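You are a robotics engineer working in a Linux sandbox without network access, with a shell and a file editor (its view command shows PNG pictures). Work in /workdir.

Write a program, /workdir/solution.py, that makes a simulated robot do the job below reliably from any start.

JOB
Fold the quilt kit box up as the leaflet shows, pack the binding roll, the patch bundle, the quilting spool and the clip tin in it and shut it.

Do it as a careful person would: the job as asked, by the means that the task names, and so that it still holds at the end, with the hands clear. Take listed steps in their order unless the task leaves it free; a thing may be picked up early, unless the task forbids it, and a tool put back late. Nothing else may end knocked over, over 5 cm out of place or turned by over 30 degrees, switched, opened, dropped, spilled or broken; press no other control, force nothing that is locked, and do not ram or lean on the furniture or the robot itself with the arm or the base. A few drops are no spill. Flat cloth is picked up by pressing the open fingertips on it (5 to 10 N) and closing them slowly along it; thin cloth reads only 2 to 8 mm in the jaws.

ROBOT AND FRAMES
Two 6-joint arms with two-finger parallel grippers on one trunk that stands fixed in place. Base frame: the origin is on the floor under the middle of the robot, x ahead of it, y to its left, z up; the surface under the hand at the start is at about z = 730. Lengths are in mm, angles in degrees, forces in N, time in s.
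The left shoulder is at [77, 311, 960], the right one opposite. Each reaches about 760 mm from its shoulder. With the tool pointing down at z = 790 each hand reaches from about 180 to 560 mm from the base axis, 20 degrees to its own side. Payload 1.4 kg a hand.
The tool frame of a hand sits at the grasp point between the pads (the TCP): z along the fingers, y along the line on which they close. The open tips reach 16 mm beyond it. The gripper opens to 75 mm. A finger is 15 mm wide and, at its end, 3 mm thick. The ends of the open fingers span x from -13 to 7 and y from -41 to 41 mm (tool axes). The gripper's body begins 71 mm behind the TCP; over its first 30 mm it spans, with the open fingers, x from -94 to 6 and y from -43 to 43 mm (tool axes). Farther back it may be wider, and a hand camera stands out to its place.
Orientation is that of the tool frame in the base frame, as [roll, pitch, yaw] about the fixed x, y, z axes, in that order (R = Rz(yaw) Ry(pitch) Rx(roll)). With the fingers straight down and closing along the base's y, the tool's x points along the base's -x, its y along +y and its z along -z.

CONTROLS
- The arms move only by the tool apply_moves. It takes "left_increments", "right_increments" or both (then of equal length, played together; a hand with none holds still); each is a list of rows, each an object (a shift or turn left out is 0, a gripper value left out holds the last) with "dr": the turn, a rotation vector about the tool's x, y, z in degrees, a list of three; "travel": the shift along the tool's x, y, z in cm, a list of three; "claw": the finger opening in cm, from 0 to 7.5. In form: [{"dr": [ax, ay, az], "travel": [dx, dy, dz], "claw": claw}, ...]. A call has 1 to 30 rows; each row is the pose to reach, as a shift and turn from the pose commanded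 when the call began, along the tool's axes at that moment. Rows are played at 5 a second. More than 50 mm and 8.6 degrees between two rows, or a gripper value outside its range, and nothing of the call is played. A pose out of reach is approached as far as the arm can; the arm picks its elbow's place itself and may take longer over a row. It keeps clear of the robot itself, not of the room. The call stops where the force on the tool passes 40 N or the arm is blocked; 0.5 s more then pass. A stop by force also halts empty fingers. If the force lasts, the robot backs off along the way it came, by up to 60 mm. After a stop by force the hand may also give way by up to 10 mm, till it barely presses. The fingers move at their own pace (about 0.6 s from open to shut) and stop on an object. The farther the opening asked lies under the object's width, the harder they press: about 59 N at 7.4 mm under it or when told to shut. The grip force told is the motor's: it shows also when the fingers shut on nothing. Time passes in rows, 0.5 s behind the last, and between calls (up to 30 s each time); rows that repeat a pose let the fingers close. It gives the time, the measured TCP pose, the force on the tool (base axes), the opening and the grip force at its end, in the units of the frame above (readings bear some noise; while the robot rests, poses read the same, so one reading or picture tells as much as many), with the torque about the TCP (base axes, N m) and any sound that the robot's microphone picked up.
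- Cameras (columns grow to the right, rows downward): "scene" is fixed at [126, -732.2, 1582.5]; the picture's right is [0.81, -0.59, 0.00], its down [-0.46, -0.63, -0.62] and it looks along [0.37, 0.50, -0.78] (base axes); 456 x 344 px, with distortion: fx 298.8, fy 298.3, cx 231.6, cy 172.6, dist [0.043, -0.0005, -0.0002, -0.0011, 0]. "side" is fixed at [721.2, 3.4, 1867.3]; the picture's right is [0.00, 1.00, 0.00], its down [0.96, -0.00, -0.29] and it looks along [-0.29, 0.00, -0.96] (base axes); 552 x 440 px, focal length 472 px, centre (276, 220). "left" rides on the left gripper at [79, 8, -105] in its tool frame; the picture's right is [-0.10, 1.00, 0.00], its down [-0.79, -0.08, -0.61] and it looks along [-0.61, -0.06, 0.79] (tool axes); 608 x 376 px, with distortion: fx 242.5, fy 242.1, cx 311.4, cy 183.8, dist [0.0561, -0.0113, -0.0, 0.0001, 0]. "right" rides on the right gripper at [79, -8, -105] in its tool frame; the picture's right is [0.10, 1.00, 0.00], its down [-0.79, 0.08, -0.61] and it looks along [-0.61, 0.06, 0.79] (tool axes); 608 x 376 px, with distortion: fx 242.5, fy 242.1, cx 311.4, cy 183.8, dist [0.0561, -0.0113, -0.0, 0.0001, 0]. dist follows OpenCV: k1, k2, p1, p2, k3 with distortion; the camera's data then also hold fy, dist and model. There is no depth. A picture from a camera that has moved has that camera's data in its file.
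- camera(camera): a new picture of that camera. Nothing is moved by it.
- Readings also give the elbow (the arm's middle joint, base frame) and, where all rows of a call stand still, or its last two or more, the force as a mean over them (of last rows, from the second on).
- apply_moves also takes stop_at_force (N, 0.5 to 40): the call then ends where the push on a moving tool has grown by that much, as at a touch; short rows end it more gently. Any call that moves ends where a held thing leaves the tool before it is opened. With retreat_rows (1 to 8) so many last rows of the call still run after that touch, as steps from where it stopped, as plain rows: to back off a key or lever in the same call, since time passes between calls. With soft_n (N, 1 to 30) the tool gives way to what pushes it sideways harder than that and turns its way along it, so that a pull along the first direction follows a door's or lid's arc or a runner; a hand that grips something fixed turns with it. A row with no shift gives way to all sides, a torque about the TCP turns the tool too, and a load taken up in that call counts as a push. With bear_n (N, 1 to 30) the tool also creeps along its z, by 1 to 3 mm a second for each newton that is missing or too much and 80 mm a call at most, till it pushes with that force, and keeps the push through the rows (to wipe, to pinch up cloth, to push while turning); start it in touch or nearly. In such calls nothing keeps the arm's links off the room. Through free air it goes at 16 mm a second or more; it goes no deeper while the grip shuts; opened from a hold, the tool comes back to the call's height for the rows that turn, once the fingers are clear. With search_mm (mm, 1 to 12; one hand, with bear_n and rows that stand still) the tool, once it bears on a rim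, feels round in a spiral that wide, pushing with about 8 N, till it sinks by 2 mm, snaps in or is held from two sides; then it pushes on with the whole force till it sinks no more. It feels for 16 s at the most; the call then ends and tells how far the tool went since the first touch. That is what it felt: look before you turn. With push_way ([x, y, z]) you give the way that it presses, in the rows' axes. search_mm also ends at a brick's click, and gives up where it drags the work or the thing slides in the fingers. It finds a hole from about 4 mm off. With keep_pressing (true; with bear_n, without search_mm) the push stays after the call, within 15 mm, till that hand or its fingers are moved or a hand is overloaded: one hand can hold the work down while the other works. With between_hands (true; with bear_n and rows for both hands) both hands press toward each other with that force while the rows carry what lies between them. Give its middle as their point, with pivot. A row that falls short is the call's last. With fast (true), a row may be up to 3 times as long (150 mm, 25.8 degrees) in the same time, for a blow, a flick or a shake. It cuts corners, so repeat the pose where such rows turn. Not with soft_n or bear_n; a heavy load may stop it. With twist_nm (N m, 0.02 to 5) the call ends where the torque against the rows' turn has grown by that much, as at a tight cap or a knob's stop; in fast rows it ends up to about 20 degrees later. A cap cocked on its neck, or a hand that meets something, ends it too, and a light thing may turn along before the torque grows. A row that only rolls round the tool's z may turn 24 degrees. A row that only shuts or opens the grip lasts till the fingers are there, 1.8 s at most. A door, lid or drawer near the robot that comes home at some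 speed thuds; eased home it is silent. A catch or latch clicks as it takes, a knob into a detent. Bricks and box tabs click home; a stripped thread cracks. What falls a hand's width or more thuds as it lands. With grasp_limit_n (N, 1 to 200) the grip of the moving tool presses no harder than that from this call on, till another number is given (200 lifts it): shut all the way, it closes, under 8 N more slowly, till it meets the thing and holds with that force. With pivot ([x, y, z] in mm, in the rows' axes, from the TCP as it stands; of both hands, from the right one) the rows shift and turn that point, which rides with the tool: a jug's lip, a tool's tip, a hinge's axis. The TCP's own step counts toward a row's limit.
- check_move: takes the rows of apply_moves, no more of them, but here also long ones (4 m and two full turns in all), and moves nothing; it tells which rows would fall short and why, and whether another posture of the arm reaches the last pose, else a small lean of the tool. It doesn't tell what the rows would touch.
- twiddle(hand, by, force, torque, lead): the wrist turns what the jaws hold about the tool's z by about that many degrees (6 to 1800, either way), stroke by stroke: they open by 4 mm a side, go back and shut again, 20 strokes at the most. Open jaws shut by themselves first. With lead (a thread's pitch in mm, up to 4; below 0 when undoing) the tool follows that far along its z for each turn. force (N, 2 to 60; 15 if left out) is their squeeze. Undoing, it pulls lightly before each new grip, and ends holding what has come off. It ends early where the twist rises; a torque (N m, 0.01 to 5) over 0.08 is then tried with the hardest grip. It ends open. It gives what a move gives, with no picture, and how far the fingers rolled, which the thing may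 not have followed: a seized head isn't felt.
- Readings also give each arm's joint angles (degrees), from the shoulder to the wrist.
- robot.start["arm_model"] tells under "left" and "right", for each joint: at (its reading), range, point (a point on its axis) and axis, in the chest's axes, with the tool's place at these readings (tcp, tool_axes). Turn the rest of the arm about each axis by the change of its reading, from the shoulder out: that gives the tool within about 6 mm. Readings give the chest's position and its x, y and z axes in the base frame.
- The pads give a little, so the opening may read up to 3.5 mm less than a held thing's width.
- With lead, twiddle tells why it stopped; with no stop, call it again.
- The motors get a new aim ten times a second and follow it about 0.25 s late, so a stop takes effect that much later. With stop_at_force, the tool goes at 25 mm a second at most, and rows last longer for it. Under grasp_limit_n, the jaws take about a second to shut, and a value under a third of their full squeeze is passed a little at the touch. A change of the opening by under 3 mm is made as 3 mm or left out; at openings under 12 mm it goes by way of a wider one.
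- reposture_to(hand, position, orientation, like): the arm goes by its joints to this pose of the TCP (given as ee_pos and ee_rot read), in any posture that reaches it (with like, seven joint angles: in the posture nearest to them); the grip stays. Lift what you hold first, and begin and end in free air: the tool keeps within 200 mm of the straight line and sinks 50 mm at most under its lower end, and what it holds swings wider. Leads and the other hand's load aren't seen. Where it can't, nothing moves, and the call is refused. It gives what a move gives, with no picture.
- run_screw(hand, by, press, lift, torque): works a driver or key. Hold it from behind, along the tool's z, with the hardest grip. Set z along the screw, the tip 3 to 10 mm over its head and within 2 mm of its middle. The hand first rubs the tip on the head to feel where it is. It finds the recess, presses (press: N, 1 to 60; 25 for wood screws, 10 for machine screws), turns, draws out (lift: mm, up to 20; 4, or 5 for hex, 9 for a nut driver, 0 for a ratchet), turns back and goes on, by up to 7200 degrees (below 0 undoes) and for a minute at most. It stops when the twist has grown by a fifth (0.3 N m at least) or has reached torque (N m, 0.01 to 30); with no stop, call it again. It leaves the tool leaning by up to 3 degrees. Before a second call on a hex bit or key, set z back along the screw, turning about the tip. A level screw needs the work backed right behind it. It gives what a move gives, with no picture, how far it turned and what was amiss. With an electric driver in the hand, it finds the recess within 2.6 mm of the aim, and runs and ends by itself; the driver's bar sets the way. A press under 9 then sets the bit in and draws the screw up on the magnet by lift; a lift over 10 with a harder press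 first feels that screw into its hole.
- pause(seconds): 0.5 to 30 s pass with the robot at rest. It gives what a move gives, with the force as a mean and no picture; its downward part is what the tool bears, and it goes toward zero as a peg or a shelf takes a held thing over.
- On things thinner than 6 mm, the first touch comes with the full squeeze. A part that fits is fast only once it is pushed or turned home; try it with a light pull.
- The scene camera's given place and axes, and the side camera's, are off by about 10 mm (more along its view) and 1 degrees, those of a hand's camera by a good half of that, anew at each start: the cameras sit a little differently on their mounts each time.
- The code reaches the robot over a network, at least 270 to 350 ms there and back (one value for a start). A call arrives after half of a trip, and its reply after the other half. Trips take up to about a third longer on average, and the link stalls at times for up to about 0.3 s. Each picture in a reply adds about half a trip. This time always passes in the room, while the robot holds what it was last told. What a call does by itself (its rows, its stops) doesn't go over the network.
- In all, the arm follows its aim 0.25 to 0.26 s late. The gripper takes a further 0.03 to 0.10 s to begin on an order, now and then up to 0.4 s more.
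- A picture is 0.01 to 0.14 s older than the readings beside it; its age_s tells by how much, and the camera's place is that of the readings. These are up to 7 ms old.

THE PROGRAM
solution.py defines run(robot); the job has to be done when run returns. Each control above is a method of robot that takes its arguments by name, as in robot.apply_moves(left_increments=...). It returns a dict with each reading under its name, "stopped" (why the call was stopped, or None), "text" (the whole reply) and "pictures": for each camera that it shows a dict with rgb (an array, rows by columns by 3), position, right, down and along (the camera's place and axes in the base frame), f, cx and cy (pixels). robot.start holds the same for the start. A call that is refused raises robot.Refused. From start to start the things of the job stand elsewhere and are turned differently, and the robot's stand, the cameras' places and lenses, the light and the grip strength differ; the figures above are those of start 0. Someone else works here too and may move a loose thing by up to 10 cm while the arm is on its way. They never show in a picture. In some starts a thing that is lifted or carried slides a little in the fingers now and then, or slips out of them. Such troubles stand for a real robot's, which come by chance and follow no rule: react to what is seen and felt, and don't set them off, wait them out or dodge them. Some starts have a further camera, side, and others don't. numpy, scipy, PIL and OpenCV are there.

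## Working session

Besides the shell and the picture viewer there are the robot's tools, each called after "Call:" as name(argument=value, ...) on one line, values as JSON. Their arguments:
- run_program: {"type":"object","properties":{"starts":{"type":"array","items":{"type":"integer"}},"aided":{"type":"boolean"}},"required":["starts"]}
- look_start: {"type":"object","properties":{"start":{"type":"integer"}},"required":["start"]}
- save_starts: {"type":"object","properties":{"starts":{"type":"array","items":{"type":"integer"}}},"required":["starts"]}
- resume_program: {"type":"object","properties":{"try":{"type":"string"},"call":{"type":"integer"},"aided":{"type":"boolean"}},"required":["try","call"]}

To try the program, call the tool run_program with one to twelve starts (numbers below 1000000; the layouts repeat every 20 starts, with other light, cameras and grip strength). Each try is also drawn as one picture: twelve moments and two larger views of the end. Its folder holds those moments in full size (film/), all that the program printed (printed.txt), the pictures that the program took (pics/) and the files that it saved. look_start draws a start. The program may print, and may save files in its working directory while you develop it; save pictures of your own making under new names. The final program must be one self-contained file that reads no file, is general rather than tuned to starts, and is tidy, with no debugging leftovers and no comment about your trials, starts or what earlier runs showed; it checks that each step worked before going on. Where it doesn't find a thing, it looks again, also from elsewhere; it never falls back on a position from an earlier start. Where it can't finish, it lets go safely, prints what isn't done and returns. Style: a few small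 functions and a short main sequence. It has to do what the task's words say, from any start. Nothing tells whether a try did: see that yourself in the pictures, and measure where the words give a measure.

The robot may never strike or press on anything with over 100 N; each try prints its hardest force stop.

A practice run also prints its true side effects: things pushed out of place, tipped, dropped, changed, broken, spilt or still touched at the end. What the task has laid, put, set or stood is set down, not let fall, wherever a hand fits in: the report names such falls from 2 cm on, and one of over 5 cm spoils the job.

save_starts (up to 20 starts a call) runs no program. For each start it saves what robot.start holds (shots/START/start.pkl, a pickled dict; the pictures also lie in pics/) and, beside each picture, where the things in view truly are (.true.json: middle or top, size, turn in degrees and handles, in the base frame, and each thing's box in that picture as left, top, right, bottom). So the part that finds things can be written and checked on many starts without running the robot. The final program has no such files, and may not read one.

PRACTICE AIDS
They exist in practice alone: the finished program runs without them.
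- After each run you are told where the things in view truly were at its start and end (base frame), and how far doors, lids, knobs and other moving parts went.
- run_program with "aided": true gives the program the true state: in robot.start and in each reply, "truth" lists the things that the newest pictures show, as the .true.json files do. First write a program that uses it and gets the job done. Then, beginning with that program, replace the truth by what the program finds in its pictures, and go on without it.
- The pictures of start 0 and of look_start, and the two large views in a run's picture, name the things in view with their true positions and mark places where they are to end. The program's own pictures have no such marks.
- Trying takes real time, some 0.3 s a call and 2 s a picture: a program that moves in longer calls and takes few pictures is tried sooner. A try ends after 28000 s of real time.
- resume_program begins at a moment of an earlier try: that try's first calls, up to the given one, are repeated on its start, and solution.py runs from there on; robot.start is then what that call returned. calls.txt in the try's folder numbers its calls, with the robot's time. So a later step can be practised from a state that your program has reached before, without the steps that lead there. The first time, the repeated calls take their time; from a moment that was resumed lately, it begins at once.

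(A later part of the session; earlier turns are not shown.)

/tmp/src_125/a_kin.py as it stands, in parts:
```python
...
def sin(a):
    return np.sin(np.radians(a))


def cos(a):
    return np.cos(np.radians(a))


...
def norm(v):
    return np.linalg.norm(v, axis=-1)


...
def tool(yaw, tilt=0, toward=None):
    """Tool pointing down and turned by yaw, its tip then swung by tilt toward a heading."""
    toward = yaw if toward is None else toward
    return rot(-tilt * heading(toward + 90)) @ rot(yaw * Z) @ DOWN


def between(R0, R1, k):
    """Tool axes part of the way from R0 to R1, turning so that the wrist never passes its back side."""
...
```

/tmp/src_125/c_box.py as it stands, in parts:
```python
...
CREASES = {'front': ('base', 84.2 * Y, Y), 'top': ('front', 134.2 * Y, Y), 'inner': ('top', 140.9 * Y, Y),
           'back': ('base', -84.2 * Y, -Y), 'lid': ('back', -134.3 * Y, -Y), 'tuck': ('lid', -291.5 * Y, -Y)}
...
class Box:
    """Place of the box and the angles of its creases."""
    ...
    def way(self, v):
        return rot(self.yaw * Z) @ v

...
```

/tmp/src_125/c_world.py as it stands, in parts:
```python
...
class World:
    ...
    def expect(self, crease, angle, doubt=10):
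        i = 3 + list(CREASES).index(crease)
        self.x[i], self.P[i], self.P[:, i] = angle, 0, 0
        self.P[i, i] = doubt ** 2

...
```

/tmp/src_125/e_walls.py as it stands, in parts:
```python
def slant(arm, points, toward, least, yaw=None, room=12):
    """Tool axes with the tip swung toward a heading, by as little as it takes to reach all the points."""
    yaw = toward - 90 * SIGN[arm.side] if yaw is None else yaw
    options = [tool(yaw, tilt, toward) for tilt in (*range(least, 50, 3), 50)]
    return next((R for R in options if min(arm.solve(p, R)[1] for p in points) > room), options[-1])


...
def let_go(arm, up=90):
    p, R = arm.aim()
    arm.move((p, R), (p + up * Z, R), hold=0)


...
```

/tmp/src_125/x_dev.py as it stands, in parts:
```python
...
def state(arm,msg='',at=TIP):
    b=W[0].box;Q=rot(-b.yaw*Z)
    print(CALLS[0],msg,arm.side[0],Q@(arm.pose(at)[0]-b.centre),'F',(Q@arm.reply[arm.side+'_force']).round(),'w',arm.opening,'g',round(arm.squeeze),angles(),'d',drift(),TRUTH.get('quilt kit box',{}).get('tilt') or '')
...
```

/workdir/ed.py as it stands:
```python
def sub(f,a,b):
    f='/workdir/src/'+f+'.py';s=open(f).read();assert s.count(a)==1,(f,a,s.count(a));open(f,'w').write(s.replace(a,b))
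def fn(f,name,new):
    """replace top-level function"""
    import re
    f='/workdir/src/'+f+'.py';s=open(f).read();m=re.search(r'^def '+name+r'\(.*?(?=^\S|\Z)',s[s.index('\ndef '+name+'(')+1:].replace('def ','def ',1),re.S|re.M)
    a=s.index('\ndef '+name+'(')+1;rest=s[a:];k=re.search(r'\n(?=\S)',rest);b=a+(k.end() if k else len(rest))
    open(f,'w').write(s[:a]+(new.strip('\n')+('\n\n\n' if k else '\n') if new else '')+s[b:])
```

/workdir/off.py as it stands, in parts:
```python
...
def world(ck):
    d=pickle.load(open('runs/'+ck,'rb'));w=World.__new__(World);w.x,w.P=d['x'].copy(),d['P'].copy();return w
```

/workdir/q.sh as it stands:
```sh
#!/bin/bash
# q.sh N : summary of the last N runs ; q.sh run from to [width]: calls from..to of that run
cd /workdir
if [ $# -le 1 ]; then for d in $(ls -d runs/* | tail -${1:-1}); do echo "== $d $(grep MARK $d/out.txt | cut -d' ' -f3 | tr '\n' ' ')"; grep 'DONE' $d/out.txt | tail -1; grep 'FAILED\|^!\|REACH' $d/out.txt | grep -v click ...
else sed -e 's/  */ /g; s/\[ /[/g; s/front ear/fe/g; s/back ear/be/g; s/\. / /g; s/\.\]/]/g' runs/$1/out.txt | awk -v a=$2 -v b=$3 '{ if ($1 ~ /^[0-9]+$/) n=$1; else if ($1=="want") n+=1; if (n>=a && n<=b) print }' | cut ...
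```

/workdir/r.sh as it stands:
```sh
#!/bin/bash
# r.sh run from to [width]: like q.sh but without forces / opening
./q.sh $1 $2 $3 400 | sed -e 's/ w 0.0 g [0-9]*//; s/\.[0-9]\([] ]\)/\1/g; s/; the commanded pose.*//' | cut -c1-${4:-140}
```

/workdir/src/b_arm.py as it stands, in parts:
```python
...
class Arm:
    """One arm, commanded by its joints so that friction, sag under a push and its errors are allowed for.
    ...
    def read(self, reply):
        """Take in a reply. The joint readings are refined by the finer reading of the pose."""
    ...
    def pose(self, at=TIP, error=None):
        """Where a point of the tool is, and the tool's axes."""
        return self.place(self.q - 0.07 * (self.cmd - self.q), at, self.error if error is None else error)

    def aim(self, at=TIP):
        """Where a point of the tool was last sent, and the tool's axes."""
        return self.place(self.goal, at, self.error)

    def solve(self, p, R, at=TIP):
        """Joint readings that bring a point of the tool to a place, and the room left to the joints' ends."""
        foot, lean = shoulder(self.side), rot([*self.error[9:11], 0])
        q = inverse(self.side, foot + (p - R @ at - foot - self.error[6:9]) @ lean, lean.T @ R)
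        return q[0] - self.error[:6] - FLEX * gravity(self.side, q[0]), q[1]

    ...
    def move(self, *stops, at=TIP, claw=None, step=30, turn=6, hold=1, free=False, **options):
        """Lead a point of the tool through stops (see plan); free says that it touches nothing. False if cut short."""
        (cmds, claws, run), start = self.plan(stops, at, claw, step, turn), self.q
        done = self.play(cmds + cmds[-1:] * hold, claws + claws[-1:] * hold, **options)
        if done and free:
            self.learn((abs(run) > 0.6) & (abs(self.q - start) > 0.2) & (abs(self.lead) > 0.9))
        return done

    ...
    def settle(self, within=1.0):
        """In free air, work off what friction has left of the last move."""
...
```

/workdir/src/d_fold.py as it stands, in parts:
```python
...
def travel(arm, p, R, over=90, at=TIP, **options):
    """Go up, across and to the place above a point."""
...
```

```bash
cd /workdir && cat src/g_pack.py src/c_things.py src/x_dev.py; cat fin.py
```

```text
# ---- Packing ----

# Where each thing goes in the box, and the places, turns and tilts from which the left hand looks for them.
SPOTS = {'spool': (35, -30), 'roll': (-37, -32), 'bundle': (37, 30), 'tin': (-38, 29)}
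LOOKOUTS = [((420, 300, 940), -90, 20), ((420, 170, 940), -90, 20), ((420, 420, 930), -75, 20),
            ((390, 150, 930), -10, 25), ((330, 30, 920), -60, 20)]


def view(world, arm):
    """A picture from a hand, and the things found in it, each with how far its outline misses."""
    picture = arm.picture()
    scene = Scene(picture, *world.camera(arm, picture, world.x))
    things = {name: found for name in SIZES for found in [scene.find(name)] if found}
    shown(things)
    return scene, things


def spot_things(world, wanted):
    """Look from one place after another till the wanted things have been seen well. Gives all that were seen."""
    best = {}
    for place, yaw, tilt in LOOKOUTS:
        travel(world.left, A(place), tool(yaw, tilt), 110, claw=75, grasp_limit_n=200)
        for name, found in view(world, world.left)[1].items():
            best[name] = min(found, best.get(name, found), key=lambda pair: pair[1])
        if all(name in best and best[name][1] < 4 for name in wanted):
            break
    return {name: thing for name, (thing, _) in best.items()}


def free_limit(world):
    """The y up to which the table is free of the things and their board."""
    for place, yaw, tilt in (((350, 150, 960), -30, 15), *LOOKOUTS):
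        travel(world.left, A(place), tool(yaw, tilt), 110, claw=75, grasp_limit_n=200)
        scene, things = view(world, world.left)
        outlines = [thing.outline() for thing, miss in things.values() if miss < 5]
        if len(outlines) > 1:
            board, places = scene.patch('board', TABLE + BOARD)[1], np.vstack(outlines)
            places = np.vstack([places, board[norm(board[:, None] - places[::4]).min(1) < 80]])
            print('limit', places[:, 1].min())
            return places[:, 1].min()
    raise Failed('the things to pack are not to be seen')


def grip_point(thing, lean):
    """The point between the fingers that is to lie in the middle of a thing."""
    return TIP - (thing.height / 2 - 4 - lean / 10) / cos(lean) * Z


def choose_grip(arm, thing, things):
    """The turn and lean of a hand that reaches a thing with its fingers clear of the others."""
    middle, span, options = thing.middle, thing.width / 2 + 12, []
    others = [other.outline() for other in things.values() if other.name != thing.name]
    for yaw in (thing.yaw + np.arange(90, 450, {'bundle': 90, 'tin': 180}.get(thing.name, 15)) + 180) % 360 - 180:
        for lean in (22, 31, 12, 2):
            R = tool(yaw, lean)
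            room = min(arm.solve(middle - back * R[:, 2], R)[1] for back in (0, 70))
            fingers = A([middle + x * heading(yaw) + y * R[:, 1] for x in (-18, 14) for y in (-span, span)])
            clear = min([20] + [norm((other[:, None] - fingers)[..., :2]).min() for other in others])
            nearest = min((middle + R @ part)[0] for part in ([100, 0, -140], [-90, 0, -100]))
            strain = 2 * max(12 - room, 0) + max(205 - nearest, 0) + abs(yaw + 60) / 30 + abs(lean - 22) / 2
            options.append((clear - strain, yaw, lean))
    for _, yaw, lean in sorted(options, reverse=True)[:8]:
        (p0, R0), R = arm.aim(), tool(yaw, lean)
        if arm.reaches((p0 + 20 * Z, between(R0, R, 0.5)), (middle - 70 * R[:, 2], R), (thing.foot, R)):
            return yaw, lean
        print('no grip', yaw, lean)
    return max(options)[1:]


def approach(world, name, things):
    """Bring the open hand close over a thing, following it if it is moved. Gives the hand's turn and lean."""
    arm = world.left

    def stays():
        before, seen = things[name], view(world, arm)[1]
        things.update({key: found for key, (found, miss) in seen.items() if miss < 3 or key == name})
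        return name in seen and norm(things[name].foot - before.foot) < 15

    for _ in range(5):
        R = tool(*choose_grip(arm, things[name], things))
        travel(arm, things[name].middle - 70 * R[:, 2], R, 75, claw=75, grasp_limit_n=200)
        if stays():
            thing = things[name]
            yaw, lean = choose_grip(arm, thing, things)
            R = tool(yaw, lean)
            arm.move(*[(thing.middle - back * R[:, 2], R) for back in (70, 38)], at=grip_point(thing, lean), free=True)
            arm.settle(1.5)
            if stays():
                return yaw, lean
    return None


def pick(world, name, things):
    """Take a thing. Gives the hand's lean if it is held."""
    arm, grip = world.left, approach(world, name, things)
    if not grip:
        return None
    thing, R = things[name], tool(*grip)
    at = grip_point(thing, grip[1])
    arm.move((thing.middle - 34 * R[:, 2], R), at=at, claw=min(thing.width + 22, 73))
    if arm.move((thing.middle, R), at=at, step=12):
        state(arm, f'down {grip}', at)
        arm.grip(0, 16)
    arm.move((thing.middle + 25 * Z, R), at=at, step=12)
    state(arm, 'gripped', at)
    return grip[1] if holds(arm, thing) else None


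def holds(arm, thing):
    return thing.width - 12 < arm.opening < thing.width + 9


def put(world, thing, lean):
    """Set a thing, which was taken with this lean of the hand, down on its spot in the box."""
    arm, box, at = world.left, world.box, grip_point(thing, lean)
    middle = box(*SPOTS[thing.name], CARD + thing.height / 2)
    R = slant(arm, [middle, middle + 65 * Z], box.yaw - 90, lean, box.yaw - 90, room=4)
    travel(arm, middle, R, 72 + thing.height / 2, at)
    if not holds(arm, thing):
        return
    arm.move((middle + 14 * Z, R), at=at, step=20, free=True)
    arm.settle(1.5)
    arm.move((middle, R), (middle, R, -3 * Z), at=at, step=4)
    state(arm, 'set', at)
    arm.move((arm.pose(at)[0], R), at=at)
    arm.grip(thing.width + 14)
    let_go(arm, 80)


def inside(box, things):
    """The names of those things that stand in the box."""
    turn = rot(box.yaw * Z)
    return {name for name, thing in things.items() if (abs((thing.foot - box.centre) @ turn)[:2] < 78).all()}


def packed(world):
    """The names of the things that are seen inside the box."""
    box = world.box
    travel(world.left, box(-45, 135, 185), tool(box.yaw - 60, 20), 110, claw=75, grasp_limit_n=200)
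    return inside(box, {name: thing for name, (thing, _) in view(world, world.left)[1].items()})


def pack(world):
    """Put the things in the box, and again those that are then not seen in it."""
    done = set()
    for _ in range(4):
        left = [name for name in SPOTS if name not in done]
        things = spot_things(world, left)
        for name in left:
            lean = name in things and name not in inside(world.box, things) and pick(world, name, things)
            if lean:
                put(world, things.pop(name), lean)
        done = packed(world)
        if len(done) == len(SPOTS):
            return
    raise Failed('not in the box: ' + ', '.join(name for name in SPOTS if name not in done))


# ---- Seeing the things ----

# Colours as log(red / green), log(blue / green).
HUES = {'spool': (0.24, -0.8), 'roll': (0.55, 0), 'bundle': (-0.22, 0.24), 'tin': (-0.54, -0.26),
        'board': (0.19, -0.32), 'table': (-0.24, -0.13), 'grey': (0, -0.02)}
# Width, length, height, corner radius, and the heights between which the colour shows.
SIZES = {'spool': (28, 28, 34, 14, (3, 21)), 'roll': (48, 48, 30, 24, (1, 30)),
         'bundle': (52, 53, 21, 2, (3, 21)), 'tin': (43, 61, 19, 7, (13, 19))}
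BOARD = 8.0
WAYS = A([heading(a) for a in np.arange(7.5, 360, 15)])


class Thing:
    """One of the things to pack: the middle of its foot, and its turn."""

    def __init__(self, name, foot, yaw):
        self.name, self.foot, self.yaw = name, foot, yaw
        self.width, self.length, self.height, self.corner, self.band = SIZES[name]
        self.middle = foot + self.height / 2 * Z

    def outline(self):
        core = A([self.width / 2 - self.corner, self.length / 2 - self.corner, 0])
        return self.foot + (np.sign(WAYS) * core + WAYS * self.corner) @ rot(self.yaw * Z).T

    def coloured(self, eye):
        """Points that span what an eye sees of its colour. The spool's wooden end hides the far half of the thread."""
        points = self.outline()
        if self.name == 'spool':
            way = heading(atan(*(eye - self.foot)[1::-1]))
            points = points - np.minimum((points - self.foot) @ way, 0)[:, None] * way
        return np.vstack([points + z * Z for z in self.band])


class Scene:
    """A picture sorted by colour, and where it was taken from."""

    def __init__(self, picture, eye, axes):
        self.picture, self.eye, self.axes = picture, eye, axes
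        light = np.log(cv2.GaussianBlur(picture.rgb, (0, 0), 0.8) + 2)
        self.hues = norm((light[..., ::2] - light[..., 1:2])[:, :, None] - A(list(HUES.values()))).argmin(2)

    def patch(self, hue, z):
        """The pixels of a colour, and the places at a height over the work area that they show."""
        mask = cv2.morphologyEx((self.hues == list(HUES).index(hue)).astype('u1'), cv2.MORPH_OPEN, np.ones((3, 3)))
        pixels = np.argwhere(mask)[:, ::-1]
        rays = np.c_[(pixels - self.picture.middle) / self.picture.focal, np.ones(len(pixels))] @ self.axes.T
        places = self.eye + rays * (z - self.eye[2]) / np.minimum(rays[:, 2:], -1e-3)
        near = (abs(places[:, :2] - [450, 100]) < [290, 380]).all(1)
        return pixels[near], places[near]

    def find(self, name):
        """The thing of that name and how far its outline misses the picture, or None."""
        pixels, places = self.patch(name, TABLE + BOARD + np.mean(SIZES[name][4]))
        if len(pixels) < 40:
            return None
        middle = max(places[::len(places) // 40], key=lambda p: (norm(places - p) < 35).sum())
        for _ in range(3):
            own = norm(places - middle) < SIZES[name][1]
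            middle = places[own].mean(0)
        if own.sum() < 40:
            return None
        wood = (norm(self.patch('board', TABLE + BOARD)[1] - middle) < 60).sum()
        on_board = wood > (2 if name == 'spool' else 0.6) * own.sum()
        spans = (pixels[own] @ WAYS[:, :2].T).max(0) + 1.8

        def thing(v):
            return Thing(name, A([v[0], v[1], TABLE + BOARD * on_board]), v[2])

        def misses(v):
            drawn = self.picture.pixels(thing(v).coloured(self.eye), self.eye, self.axes)
            return ((drawn @ WAYS[:, :2].T).max(0) - spans) * norm(middle - self.eye) / self.picture.focal[0]

        best = min((least_squares(misses, [*middle[:2], yaw], loss='soft_l1', max_nfev=20) for yaw in (5, 50, 95, 140)),
                   key=lambda fit: fit.cost)
        return thing(best.x), abs(best.fun).mean()


import pickle,base64
np.set_printoptions(precision=1,suppress=True,linewidth=170)
LOG=[];TRUTH={}
NAMES={'front wall':'front','wall top':'top','inner wall':'inner','back wall':'back','lid':'lid','lid flap':'tuck'}
for a_,b_ in (('right','-'),('left','+')): NAMES.update({a_+' side':'side'+b_,a_+' front ear':'front ear'+b_,a_+' back ear':'back ear'+b_,a_+' lid wing':'wing'+b_})
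def take(o):
    for t in o.get('truth') or []: TRUTH[NAMES.get(t['name'][14:],t['name']) if t['name'].startswith('quilt kit box') else t['name']]=dict(t,time=o.get('clock',0))
def note(arm,cmd):
    o=arm.reply;take(o);LOG.append(dict(side=arm.side,cmd=cmd,goal=arm.goal,o={k:v for k,v in o.items() if k!='pictures'}))
    ex=[l[:150] for l in o['text'].split('\n') if not l.startswith(('clock','left_','right_','chest','left joints','right joints','stops so far'))]
    if ex: print('!',CALLS[0],arm.side,ex)
def true_box():
    t=TRUTH['quilt kit box'];b=Box(t['centre'],t['yaw']%360-180);ys=[b.yaw]
    for k in CREASES:
        if k in TRUTH:
            e=TRUTH[k];b.angle[k]=e['now']
            if e['time']==t['time'] and k in('side+','side-','front','back','top','inner','lid','tuck'): ys.append((atan(e['axis'][1],e['axis'][0])-b.yaw+45)%90-45+b.yaw)
    b.yaw=np.mean(ys);return b
SAID={}
def angles():
    ch=[k for k in CREASES if k in TRUTH and abs(TRUTH[k]['now']-SAID.get(k,0))>1.5]
    for k in ch: SAID[k]=TRUTH[k]['now']
    return ' '.join(f"{k}={SAID[k]:.0f}" for k in ch)
W=[None];CALLS=[0];DRIFT=[None]
def drift():
    if 'quilt kit box' not in TRUTH: return ''
    b=true_box();return A([*(b.centre[:2]-W[0].x[:2]),b.yaw-W[0].x[2]])-(0 if DRIFT[0] is None else DRIFT[0])
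def state(arm,msg='',at=TIP):
    b=W[0].box;Q=rot(-b.yaw*Z)
    print(CALLS[0],msg,arm.side[0],Q@(arm.pose(at)[0]-b.centre),'F',(Q@arm.reply[arm.side+'_force']).round(),'w',arm.opening,'g',round(arm.squeeze),angles(),'d',drift(),TRUTH.get('quilt kit box',{}).get('tilt') or '')
def overlay(w,arm,pic,x,name):
    im=cv2.resize(pic.rgb.clip(0,255).astype('u1')[...,::-1],None,fx=2,fy=2,interpolation=cv2.INTER_CUBIC);e,a=w.camera(arm,pic,x)
    for u,v in pic.outline(Box(x[:2],x[2],x[3:17]),e,a,1.5)[1]: cv2.circle(im,(int(2*u+1),int(2*v+1)),2,(0,0,255),-1)
    cv2.imwrite(name,im)
def seen(w,arm,pic,r):
    if r is None: print(CALLS[0],'look',arm.side[0],'none');overlay(w,arm,pic,w.x,f'v{CALLS[0]:03d}.jpg');return
    overlay(w,arm,pic,r[0],f'v{CALLS[0]:03d}.jpg')
    off=' '.join(f"{k}={a:.0f}({TRUTH[k]['now']:.0f})" for k,a in zip(CREASES,r[0][3:17]) if k in TRUTH and abs(a-TRUTH[k]['now'])>3)
    old=w.x;w.x=r[0];d=drift();w.x=old
    print(CALLS[0],'look',arm.side[0],int(r[2]),int(r[3]),r[0][:3],'moved',r[0][:3]-old[:3],'d',d,off)
def zero():
    if 'quilt kit box' in TRUTH: DRIFT[0]=None;DRIFT[0]=drift()
def mark(w,name):
    print('MARK',name,CALLS[0]);pickle.dump(dict(x=w.x,P=w.P,g=(w.right.gain,w.left.gain),call=CALLS[0],drift=DRIFT[0],extra=getattr(w,'extra',None),arms=[(a.cmd,a.goal,a.lead,a.push) for a in (w.right,w.left)]),open(f'ck_{name}.pkl','wb'))
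def load(w,blob):
    d=pickle.loads(base64.b64decode(blob));w.x,w.P=d['x'],d['P'];w.right.gain,w.left.gain=d['g'];CALLS[0]+=d['call'];DRIFT[0]=d['drift'];w.extra=d.get('extra')
    w.right.error,w.left.error=w.x[17:34],w.x[34:51]
    for a,v in zip((w.right,w.left),d.get('arms',[])): a.cmd,a.goal,a.lead,a.push=v
class Counting:
    def __init__(s,r): s.r=r;s.start=r.start;s.Refused=r.Refused
    def __getattr__(s,k):
        def f(**kw):
            CALLS[0]+=1;o=getattr(s.r,k)(**kw);take(o);return o
        return f
def run(robot):
    import sys
    out=sys.stdout;sys.stdout=open('out.txt','w');take(robot.start)
    try:
        keep=Arm.restart
        if BLOB and 'arms' in pickle.loads(base64.b64decode(BLOB)): Arm.restart=lambda s:None
        W[0]=w=World(Counting(robot));Arm.restart=keep
        if BLOB: load(w,BLOB)
        main(w)
    except Failed as e: print('FAILED',e);print('FAILED',e,file=out)
    finally: pickle.dump(LOG,open('log.pkl','wb'));sys.stdout.close();sys.stdout=out
def watch(w,n=2,s=5):
    for i in range(n):
        w.robot.pause(seconds=s);w.robot.camera(camera='scene');print('  watch',[TRUTH[k]['now'] for k in('back','lid','tuck','wing-','wing+') if k in TRUTH],w.right.clicks)
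LONG={'spool':'quilting spool','roll':'binding roll','bundle':'patch bundle','tin':'clip tin'}
def shown(things):
    o=[]
    for k,(t,m) in things.items():
        T=TRUTH.get(LONG[k]);ref=A([*T['centre'][:2],T['foot_top_z'][0]]) if T else 0
        o.append(f"{k[0]}{(t.foot-ref).round().astype(int).tolist()} {m:.1f}".replace(', ',','))
    print(CALLS[0],'view',' '.join(o))
def where(w):
    b=true_box();print({k:(((A(TRUTH[n]['centre'])-b.centre)@rot(b.yaw*Z)).round().tolist(),TRUTH[n]['yaw'],TRUTH[n]['tilt']) for k,n in LONG.items() if n in TRUTH})
def steps(w,first=0,last=99):
    for i,f in enumerate(STEPS.values()):
        if first<=i<=last:
            f(w);w.robot.camera(camera='scene');print('DONE',f.__name__,' '.join(f"{k.replace('front ','f').replace('back ','b')}={TRUTH[k]['now']:.0f}" for k in CREASES if k in TRUTH and abs(TRUTH[k]['now'])>2))
            if f is pack: where(w)
            mark(w,str(i+1))
import glob,re
s=''.join(open(f).read() for f in sorted(glob.glob('/workdir/src/[a-h]_*.py')))
out=[l for l in s.split('\n') if not re.match(r"\s*(state\(|note\(|seen\(self|shown\(|mark\(|zero\(\)|print\('(slant|limit|no grip|short of|rests|DBG)|if .*: print\()",l)]
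s=re.sub(r'\n{4,}','\n\n\n','\n'.join(out))
open('/workdir/solution.py','w').write(s);compile(s,'solution.py','exec')
print(len(out),'lines; long:',[(i+1,len(l)) for i,l in enumerate(s.split('\n')) if len(l)>120],[l.strip()[:60] for l in out if 'print(' in l])
```

```bash
cd /workdir && ls runs | tail -15; ls runs/125_start1021; cat mv.py; cat off.py; sed -n '175,182p' runs/125_start1021/calls.txt | cut -c1-220
```

```text
124_start3
124_start6
125_start1000
125_start1021
125_start1042
125_start1064
125_start1085
125_start1106
125_start1127
125_start1150
125_start1173
125_start1197
126_start1021
126_start1106
126_start1150
calls.txt
film
film.png
pics
printed.txt
solution.py
import pickle,glob,sys,numpy as np
for d in sorted(glob.glob('runs/'+sys.argv[1])):
    try: L=pickle.load(open(d+'/log.pkl','rb'))
    except Exception: continue
    last={}
    for e in L:
        o=e['o']
        for t in o.get('truth') or []:
            n=t['name']
            if n in('quilt kit box','quilting spool','binding roll','patch bundle','clip tin','parts board'):
                c=np.array(t['centre'])
                if n in last and np.linalg.norm(c-last[n][0])>12:
                    dist=min(np.linalg.norm(np.array(oo[s+'_ee_pos'])-cc) for s in('left','right') for oo,cc in((o,c),(last[n][1],last[n][0])))
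                    low=min(oo[s+'_ee_pos'][2] for s in('left','right') for oo in(o,last[n][1]))
                    if (dist>45 and n!='quilt kit box') or low>795: print(d[5:],n,round(o['clock']),last[n][0],c,round(dist),t.get('tilt'))
                last[n]=c,o
import glob,pickle,json,sys
exec(''.join(open(f).read() for f in sorted(glob.glob('/workdir/src/[a-h]_*.py'))))
np.set_printoptions(precision=1,suppress=True,linewidth=170)
def fake(run,name):
    side=name.split('_')[1];d=json.load(open(f'runs/{run}/pics/{name}.json'));d['rgb']=cv2.imread(f'runs/{run}/pics/{name}.png')[...,::-1].copy()
    s=pickle.load(open(f'shots/{int(run.split("start")[1])%20}/start.pkl','rb'))
    R=Rotation.from_euler('xyz',s[side+'_ee_rot'],degrees=True).as_matrix();P=Picture(s['pictures'][side],A(s[side+'_ee_pos']),R)
    R=Rotation.from_matrix(np.c_[d['right'],d['down'],d['along']]@P.axes.T).as_matrix();p=A(d['position'])-R@P.lens
    a=Arm.__new__(Arm);a.side=side;a.q=a.cmd=inverse(side,p,R)[0];a.opening=75;a.error=np.zeros(17)
    return a,Picture(d,p,R)
def world(ck):
    d=pickle.load(open('runs/'+ck,'rb'));w=World.__new__(World);w.x,w.P=d['x'].copy(),d['P'].copy();return w
175 370.3 s apply_moves
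176 372.5 s apply_moves
177 375.1 s apply_moves
178 377.1 s apply_moves
179 380.4 s apply_moves
180 382.0 s apply_moves
181 383.1 s reposture_to
182 383.4 s camera
```

```bash
cd /workdir && grep -n "MARK" runs/126_start1106/out.txt; ./r.sh 126_start1106 175 260 130
```

```text
51:MARK 1 151
100:MARK 2 266
126:MARK over 308
143:MARK 3 348
207:MARK 4 535
244:MARK 5 611
271:MARK 6 714
303:MARK 7 765
175 roll 40 r [-29 139 3] F [1 4 24] w 42 g 12 top=3 inner=60 d [0 -0 -0] 
179 look r 69 0 [380 -211 0] moved [-0 -0 -0] d [0 -0 -4] inner=31(28) be-=-19(-16)
184 look l 177 1 [375 -210 0] moved [-4 1 0] d [4 -1 -0] inner=31(28)
187 look l 104 1 [376 -215 0] moved [1 -5 -0] d [3 3 -0] inner=31(28)
190 look l 128 5 [377 -214 0] moved [1 0 -0 ] d [2 3 -0] inner=31(28)
193 look l 152 0 [377 -214 0] moved [-0 0 -0] d [2 2 -0] inner=31(28)
200 hold l [-1 41 3] F [-2 2 9] top=-0 inner=28 d [2 2 -0] 
201 hold l [-3 39 2] F [-0 1 19] d [2 2 -0] 
206 be+ r [94 -123 12] F [10 -3 -3] be+=14 d [2 2 -0] 
207 be+ r [73 -117 14] F [10 -3 -3] be+=41 d [2 2 -0] 
208 be+ r [55 -102 20] F [9 -5 -3] be+=72 d [2 2 -0] 
209 be+ r [51 -77 19] F [9 -3 -2] be+=107 d [2 2 -0] 
210 be+ r [59 -58 16 ] F [-8 0 2] be+=134 d [2 2 -0] 
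211 up r [52 -119 78] F [1 -0 -3] be+=69 d [2 2 -0] 
215 be- r [-97 -129 15] F [-6 1 2] be-=9 d [2 2 -0] 
216 be- r [-74 -122 20] F [-5 1 1] be-=34 d [2 2 -0] 
217 be- r [-60 -105 23] F [-4 0 -0] side-=86 be-=66 d [2 2 -0] 
218 be- r [-55 -81 23] F [1 -3 1] be-=104 d [2 2 -0] 
219 be- r [-65 -59 15] F [4 -3 -3] be-=140 d [2 2 -0] 
220 up r [-53 -119 77] F [-0 1 -4] be-=72 d [2 2 -0] 
scores [104 49 94 86 98]
225 look r 114 8 [374 -220 0] moved [-3 -6 0 ] d [5 9 -0] inner=31(28) side-=90(85) be-=63(72) side+=92(89) be+=63(69)
short of [] [63, 63]
230 straddle r [-42 -45 3] F [-4 0 22] w 54 g 0 d [4 9 -0] 
237 fe- l [-98 123 18] F [-5 5 3] side-=92 fe-=18 d [4 9 -0] 
238 fe- l [-75 117 22] F [-6 5 2] fe-=39 d [4 9 -0] 
239 fe- l [-61 102 26 ] F [-6 7 2] fe-=68 d [4 9 -0] 
240 fe- l [-51 80 26] F [-5 9 1] side-=90 fe-=105 d [4 9 -0] 
241 fe- l [-61 58 20 ] F [-5 9 2] side-=85 fe-=138 d [4 9 -0] 
242 fe- l [-78 43 20] F [-5 7 3] fe-=168 d [4 9 -0] 
243 up l [-53 119 77] F [-1 -1 -3] fe-=86 d [4 9 -0] 
249 straddle r [44 -44 4 ] F [5 -1 15] w 54 g 1 d [4 9 -0] 
254 fe+ l [96 135 4 ] F [8 -5 -4] fe+=15 d [4 9 0] 
255 fe+ l [71 125 5] F [10 -6 -5] fe+=38 d [4 9 0] 
256 fe+ l [54 106 11] F [1 -1 -4] fe+=70 d [4 9 0] 
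257 fe+ l [56 77 29] F [-7 9 2] fe+=106 d [4 9 0] 
258 fe+ l [66 59 22] F [-8 9 2] fe+=132 d [4 9 0] 
259 fe+ l [82 50 21] F [-9 12 2] side+=88 fe+=164 d [4 9 0] 
260 up l [50 121 71] F [-0 0 -4] fe+=85 d [4 9 0] 
scores [63 29 56 25 53]
```

```bash
cd /workdir && for r in 125_start1106 125_start1021; do ls runs/$r/pics/*.png | xargs -n1 basename | tr '\n' ' ' | sed 's/.png//g' | cut -c1-700; echo; awk '{printf "%s:%s ", $1, substr($4,1,1)}' runs/$r/calls.txt | tr ' ' '\n' | sed -n '170,250p' | tr '\n' ' '; echo; done
```

```text
000_left 000_right 000_scene 000_side 008_left 014_right 018_right 022_right 026_right 030_right 034_right 051_right 067_right 082_right 105_right 109_right 124_right 139_right 154_right 170_right 189_right 193_right 207_right 219_right 224_left 228_left 231_left 234_left 267_right 291_right 333_right 364_right 396_right 431_right 465_right 

170:r 171:c 172:a 173:a 174:a 175:a 176:a 177:a 178:a 179:a 180:a 181:r 182:c 183:a 184:r 185:a 186:r 187:c 188:a 189:r 190:c 191:a 192:r 193:c 194:a 195:r 196:c 197:a 198:r 199:a 200:a 201:a 202:a 203:a 204:a 205:a 206:r 207:a 208:a 209:a 210:a 211:a 212:a 213:a 214:a 215:r 216:a 217:a 218:a 219:a 220:a 221:a 222:a 223:a 224:a 225:a 226:r 227:c 228:a 229:r 230:a 231:a 232:a 233:a 234:a 235:a 236:a 237:r 238:a 239:a 240:a 241:a 242:a 243:a 244:a 245:a 246:a 247:a 248:r 249:c 250:a 
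000_left 000_right 000_scene 000_side 008_left 012_left 018_right 022_right 026_right 030_right 034_right 054_right 059_right 074_right 088_right 103_right 121_right 124_right 139_right 154_right 169_right 183_right 202_right 206_right 220_right 234_right 239_left 243_left 246_left 249_left 282_right 306_right 328_right 368_right 454_right 457_left 460_left 475_right 485_right 496_right 507_right 523_right 527_right 540_right 554_right 567_right 583_right 586_right 599_right 613_right 633_right 636_left 639_left 650_right 702_right 716_right 769_right 780_right 833_right 843_right 897_right 

170:a 171:a 172:a 173:a 174:a 175:a 176:a 177:a 178:a 179:a 180:a 181:r 182:c 183:a 184:a 185:a 186:a 187:a 188:a 189:a 190:a 191:a 192:a 193:a 194:r 195:c 196:a 197:r 198:a 199:r 200:c 201:a 202:r 203:c 204:a 205:r 206:c 207:a 208:r 209:c 210:a 211:r 212:a 213:a 214:a 215:a 216:a 217:a 218:a 219:r 220:a 221:a 222:a 223:a 224:a 225:a 226:a 227:a 228:r 229:a 230:a 231:a 232:a 233:a 234:a 235:a 236:a 237:a 238:a 239:r 240:c 241:a 242:r 243:a 244:a 245:a 246:a 247:a 248:a 249:a 250:r 
```

```bash
cd /workdir && cat > t.py <<'E'
exec(open('off.py').read())
a=Arm.__new__(Arm);a.side='right';a.error=np.zeros(17)
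for cy in (-215,-290):
  box=Box([378,cy],0)
  for hand,yaw in ((1,-70),(1,-30),(-1,-60),(-1,-80)):
    o=[]
    for ang in (-25,0,15,30,45,60,75,90,120):
        p=box(hand*(97-46*sin(ang)),-(82+46*cos(ang)),16)
        R=tool(yaw,20,90+hand*np.clip(90-ang,0,90))
        q,room=a.solve(p,R)
        cam=p+R@[79,-8,-122]
        o.append(f'{ang}:{room:.0f}/cam{cam[0]:.0f},{cam[2]:.0f}')
    print(cy,hand,yaw,*o)
E
python3 t.py; grep -h "be[+-] r" runs/12[2-6]*/out.txt | awk '{print}' | sed -e 's/  */ /g; s/\[ /[/g' | awk 'NR%5==1||NR%5==2' | grep -o "side[+-]=[0-9]*" | sort | uniq -c
```

```text
-215 1 -70 -25:-11/cam504,872 0:2/cam484,872 15:7/cam472,878 30:14/cam457,883 45:21/cam441,886 60:29/cam424,888 75:38/cam408,887 90:47/cam394,885 120:48/cam401,885
-215 1 -30 -25:-26/cam468,885 0:-10/cam449,885 15:-1/cam436,887 30:8/cam420,888 45:17/cam403,886 60:26/cam386,883 75:35/cam370,878 90:44/cam357,872 120:45/cam363,872
-215 -1 -60 -25:12/cam176,845 0:17/cam196,845 15:22/cam208,851 30:28/cam222,858 45:34/cam237,865 60:40/cam253,872 75:46/cam267,878 90:50/cam281,883 120:47/cam274,883
-215 -1 -80 -25:10/cam200,853 0:14/cam219,853 15:20/cam231,860 30:26/cam245,867 45:32/cam261,874 60:38/cam277,880 75:43/cam292,884 90:47/cam305,887 120:44/cam299,887
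-290 1 -70 -25:-23/cam504,872 0:-10/cam484,872 15:-4/cam472,878 30:5/cam457,883 45:13/cam441,886 60:21/cam424,888 75:29/cam408,887 90:39/cam394,885 120:41/cam401,885
-290 1 -30 -25:-39/cam468,885 0:-21/cam449,885 15:-12/cam436,887 30:-4/cam420,888 45:8/cam403,886 60:18/cam386,883 75:27/cam370,878 90:36/cam357,872 120:38/cam363,872
-290 -1 -60 -25:23/cam176,845 0:27/cam196,845 15:33/cam208,851 30:40/cam222,858 45:46/cam237,865 60:52/cam253,872 75:55/cam267,878 90:50/cam281,883 120:53/cam274,883
-290 -1 -80 -25:22/cam200,853 0:26/cam219,853 15:32/cam231,860 30:38/cam245,867 45:44/cam261,874 60:50/cam277,880 75:54/cam292,884 90:51/cam305,887 120:53/cam299,887
```

```bash
cd /workdir && cat > t.py <<'E'
from ed import *
fn('d_fold','fold_ear','''
def fold_ear(world, arm, ear, most, toward, least, yaw=None, first=None):
    """Sweep an ear round with the shut fingers, rising so that it does not scrape on the floor of the box.

    With first, the tool begins in these axes and turns on its way.
    """
    box, (_, point, out) = world.box, CREASES[ear]
    end, hand, middle = out[1], np.sign(point[0]), 97
    path = [(0, box(hand * (middle + 51) + 6, end * 116, 16), 0), (0, box(hand * (middle + 15), end * 126, 16), 0)]
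    for a in range(0, most + 1, 15):
        r, z = 46 - min(a, 120) / 25, np.interp(a, [0, 60, 75, 120], [16, 25, 25, 15])
        path.append((a, box(hand * (middle - r * sin(a)), end * (82 + r * cos(a)), z),
                     box.way([-hand * cos(a), -end * sin(a), 0]) * min(a / 60 + 0.3, 1.5)))
    R = slant(arm, [p for _, p, _ in path], toward, least, yaw)
    stops = [(p, between(R if first is None else first, R, np.interp(a, [15, 80], [0, 1])), push)
             for a, p, push in path]
    travel(arm, *stops[0][:2], claw=0, grasp_limit_n=30)
    arm.move(stops[0], step=20, free=True)
    arm.settle(2)
    world.expect(ear, 0.58 * (most - 13))
    for i in range(1, len(stops), 2):
        arm.move(*stops[i:i + 2], hold=0)
        state(arm, f'{ear} {norm((arm.pose()[0] - arm.aim()[0])[:2]):.0f}')
        if norm((arm.pose()[0] - arm.aim()[0])[:2]) > 24:
            arm.move(arm.pose())
            return let_go(arm, 65)
    away = box(hand * 52, end * 118, 16)
    arm.move((box(hand * 56, end * 62, 15), R), (box(hand * 52, end * 90, 15), R), (away, R), (away + 65 * Z, R))
    state(arm, 'up')
''') if 'def fold_ear' in open('src/d_fold.py').read() else print('elsewhere')
E
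python3 t.py; grep -n "def fold_ear" src/*; grep -h "e[+-] [rl] \[" runs/12[2-6]*/out.txt | head -0; grep -h " ear[+-] [rl] \[" runs/12[2-6]*/out.txt | wc -l
```

```text
elsewhere
src/e_walls.py:27:def fold_ear(world, arm, ear, most, toward, least, yaw=None):
src/h_main.py:61:def fold_ears(world):
226
```

```bash
cd /workdir && sed -i "s/fn('d_fold'/fn('e_walls'/; s#src/d_fold.py#src/e_walls.py#" t.py && python3 t.py; for f in src/*.py; do echo $f $(grep -o "^def [a-z_]*\|^class [A-Za-z]*" $f | cut -d' ' -f2 | tr '\n' ' ') | cut -c1-260; done; cat > t.py <<'E'
import glob,re,numpy as np
from collections import defaultdict
D=defaultdict(list)
for f in sorted(glob.glob('runs/11[5-9]*/out.txt')+glob.glob('runs/12*/out.txt')):
    k=0;last=None
    for l in open(f):
        m=re.match(r'(\d+) ((front|back) ear[+-]) [rl] \[(.*?)\]',l)
        if not m: k=0;continue
        a=15*(2*k);k+=1
        p=np.array(m[4].split(),float);hand=1 if '+' in m[2] else -1;end=1 if m[3]=='front' else -1
        r=46-min(a,120)/25;w=np.array([hand*(97-r*np.sin(np.radians(a))),end*(82+r*np.cos(np.radians(a)))])
        D[m[2],a].append(np.linalg.norm(p[:2]-w))
for k,v in sorted(D.items()): print(k,len(v),round(np.median(v)),np.sort(v)[-3:].round(),end='; ')
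E
python3 t.py
```

```text
src/a_kin.py sin cos atan norm rot unrot heading tool between shoulder chain forward inverse
src/b_arm.py gravity drag Arm
src/c_box.py rim Box
src/c_eye.py Picture
src/c_things.py Thing Scene
src/c_world.py box_of World
src/d_fold.py Failed Crease travel park survey review fold aim_at in_reach find_again pinch tip_up clamp overbend lift_flap raise_flap
src/e_walls.py slant hold let_go fold_ear straddle release squeeze lead roll_front back_off take_over seat_tabs lock_front
src/f_lid.py take_wall leave_wall shift_box flatten_ear raise_lid on_lid on_tuck swing_lid back_up lead_tuck press_lid rest_on_tuck push_shut shut_lid
src/g_pack.py view spot_things free_limit grip_point choose_grip approach pick holds put inside packed pack
src/h_main.py make_room fold_sides sweep_back_ears sweep_front_ears fold_ears fold_front fold_lid_flaps raise_back fold_back clear_hand run
src/x_dev.py take note true_box angles drift state overlay seen zero mark load Counting run watch shown where steps
('back ear+', 0) 28 5 [6. 7. 9.]; ('back ear+', 30) 28 3 [4. 5. 5.]; ('back ear+', 60) 28 5 [7. 8. 8.]; ('back ear+', 90) 28 5 [6. 8. 8.]; ('back ear+', 120) 28 3 [4. 4. 5.]; ('back ear-', 0) 28 4 [6. 6. 6.]; ('back ear-', 30) 28 3 [4. 4. 4.]; ('back ear-', 60) 28 2 [3. 4. 4.]; ('back ear-', 90) 28 2 [3. 3. 3.]; ('back ear-', 120) 28 5 [7. 7. 8.]; ('front ear+', 0) 30 7 [10. 10. 23.]; ('front ear+', 30) 30 5 [ 9. 11. 20.]; ('front ear+', 60) 30 5 [ 9. 11. 12.]; ('front ear+', 90) 30 5 [ 7.  8. 11.]; ('front ear+', 120) 30 7 [ 9. 10. 12.]; ('front ear+', 150) 30 5 [12. 12. 14.]; ('front ear-', 0) 28 2 [4. 5. 5.]; ('front ear-', 30) 28 2 [4. 4. 6.]; ('front ear-', 60) 28 2 [3. 3. 4.]; ('front ear-', 90) 28 4 [6. 6. 8.]; ('front ear-', 120) 28 4 [7. 7. 8.]; ('front ear-',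 150) 28 5 [6. 7. 8.]; 
```

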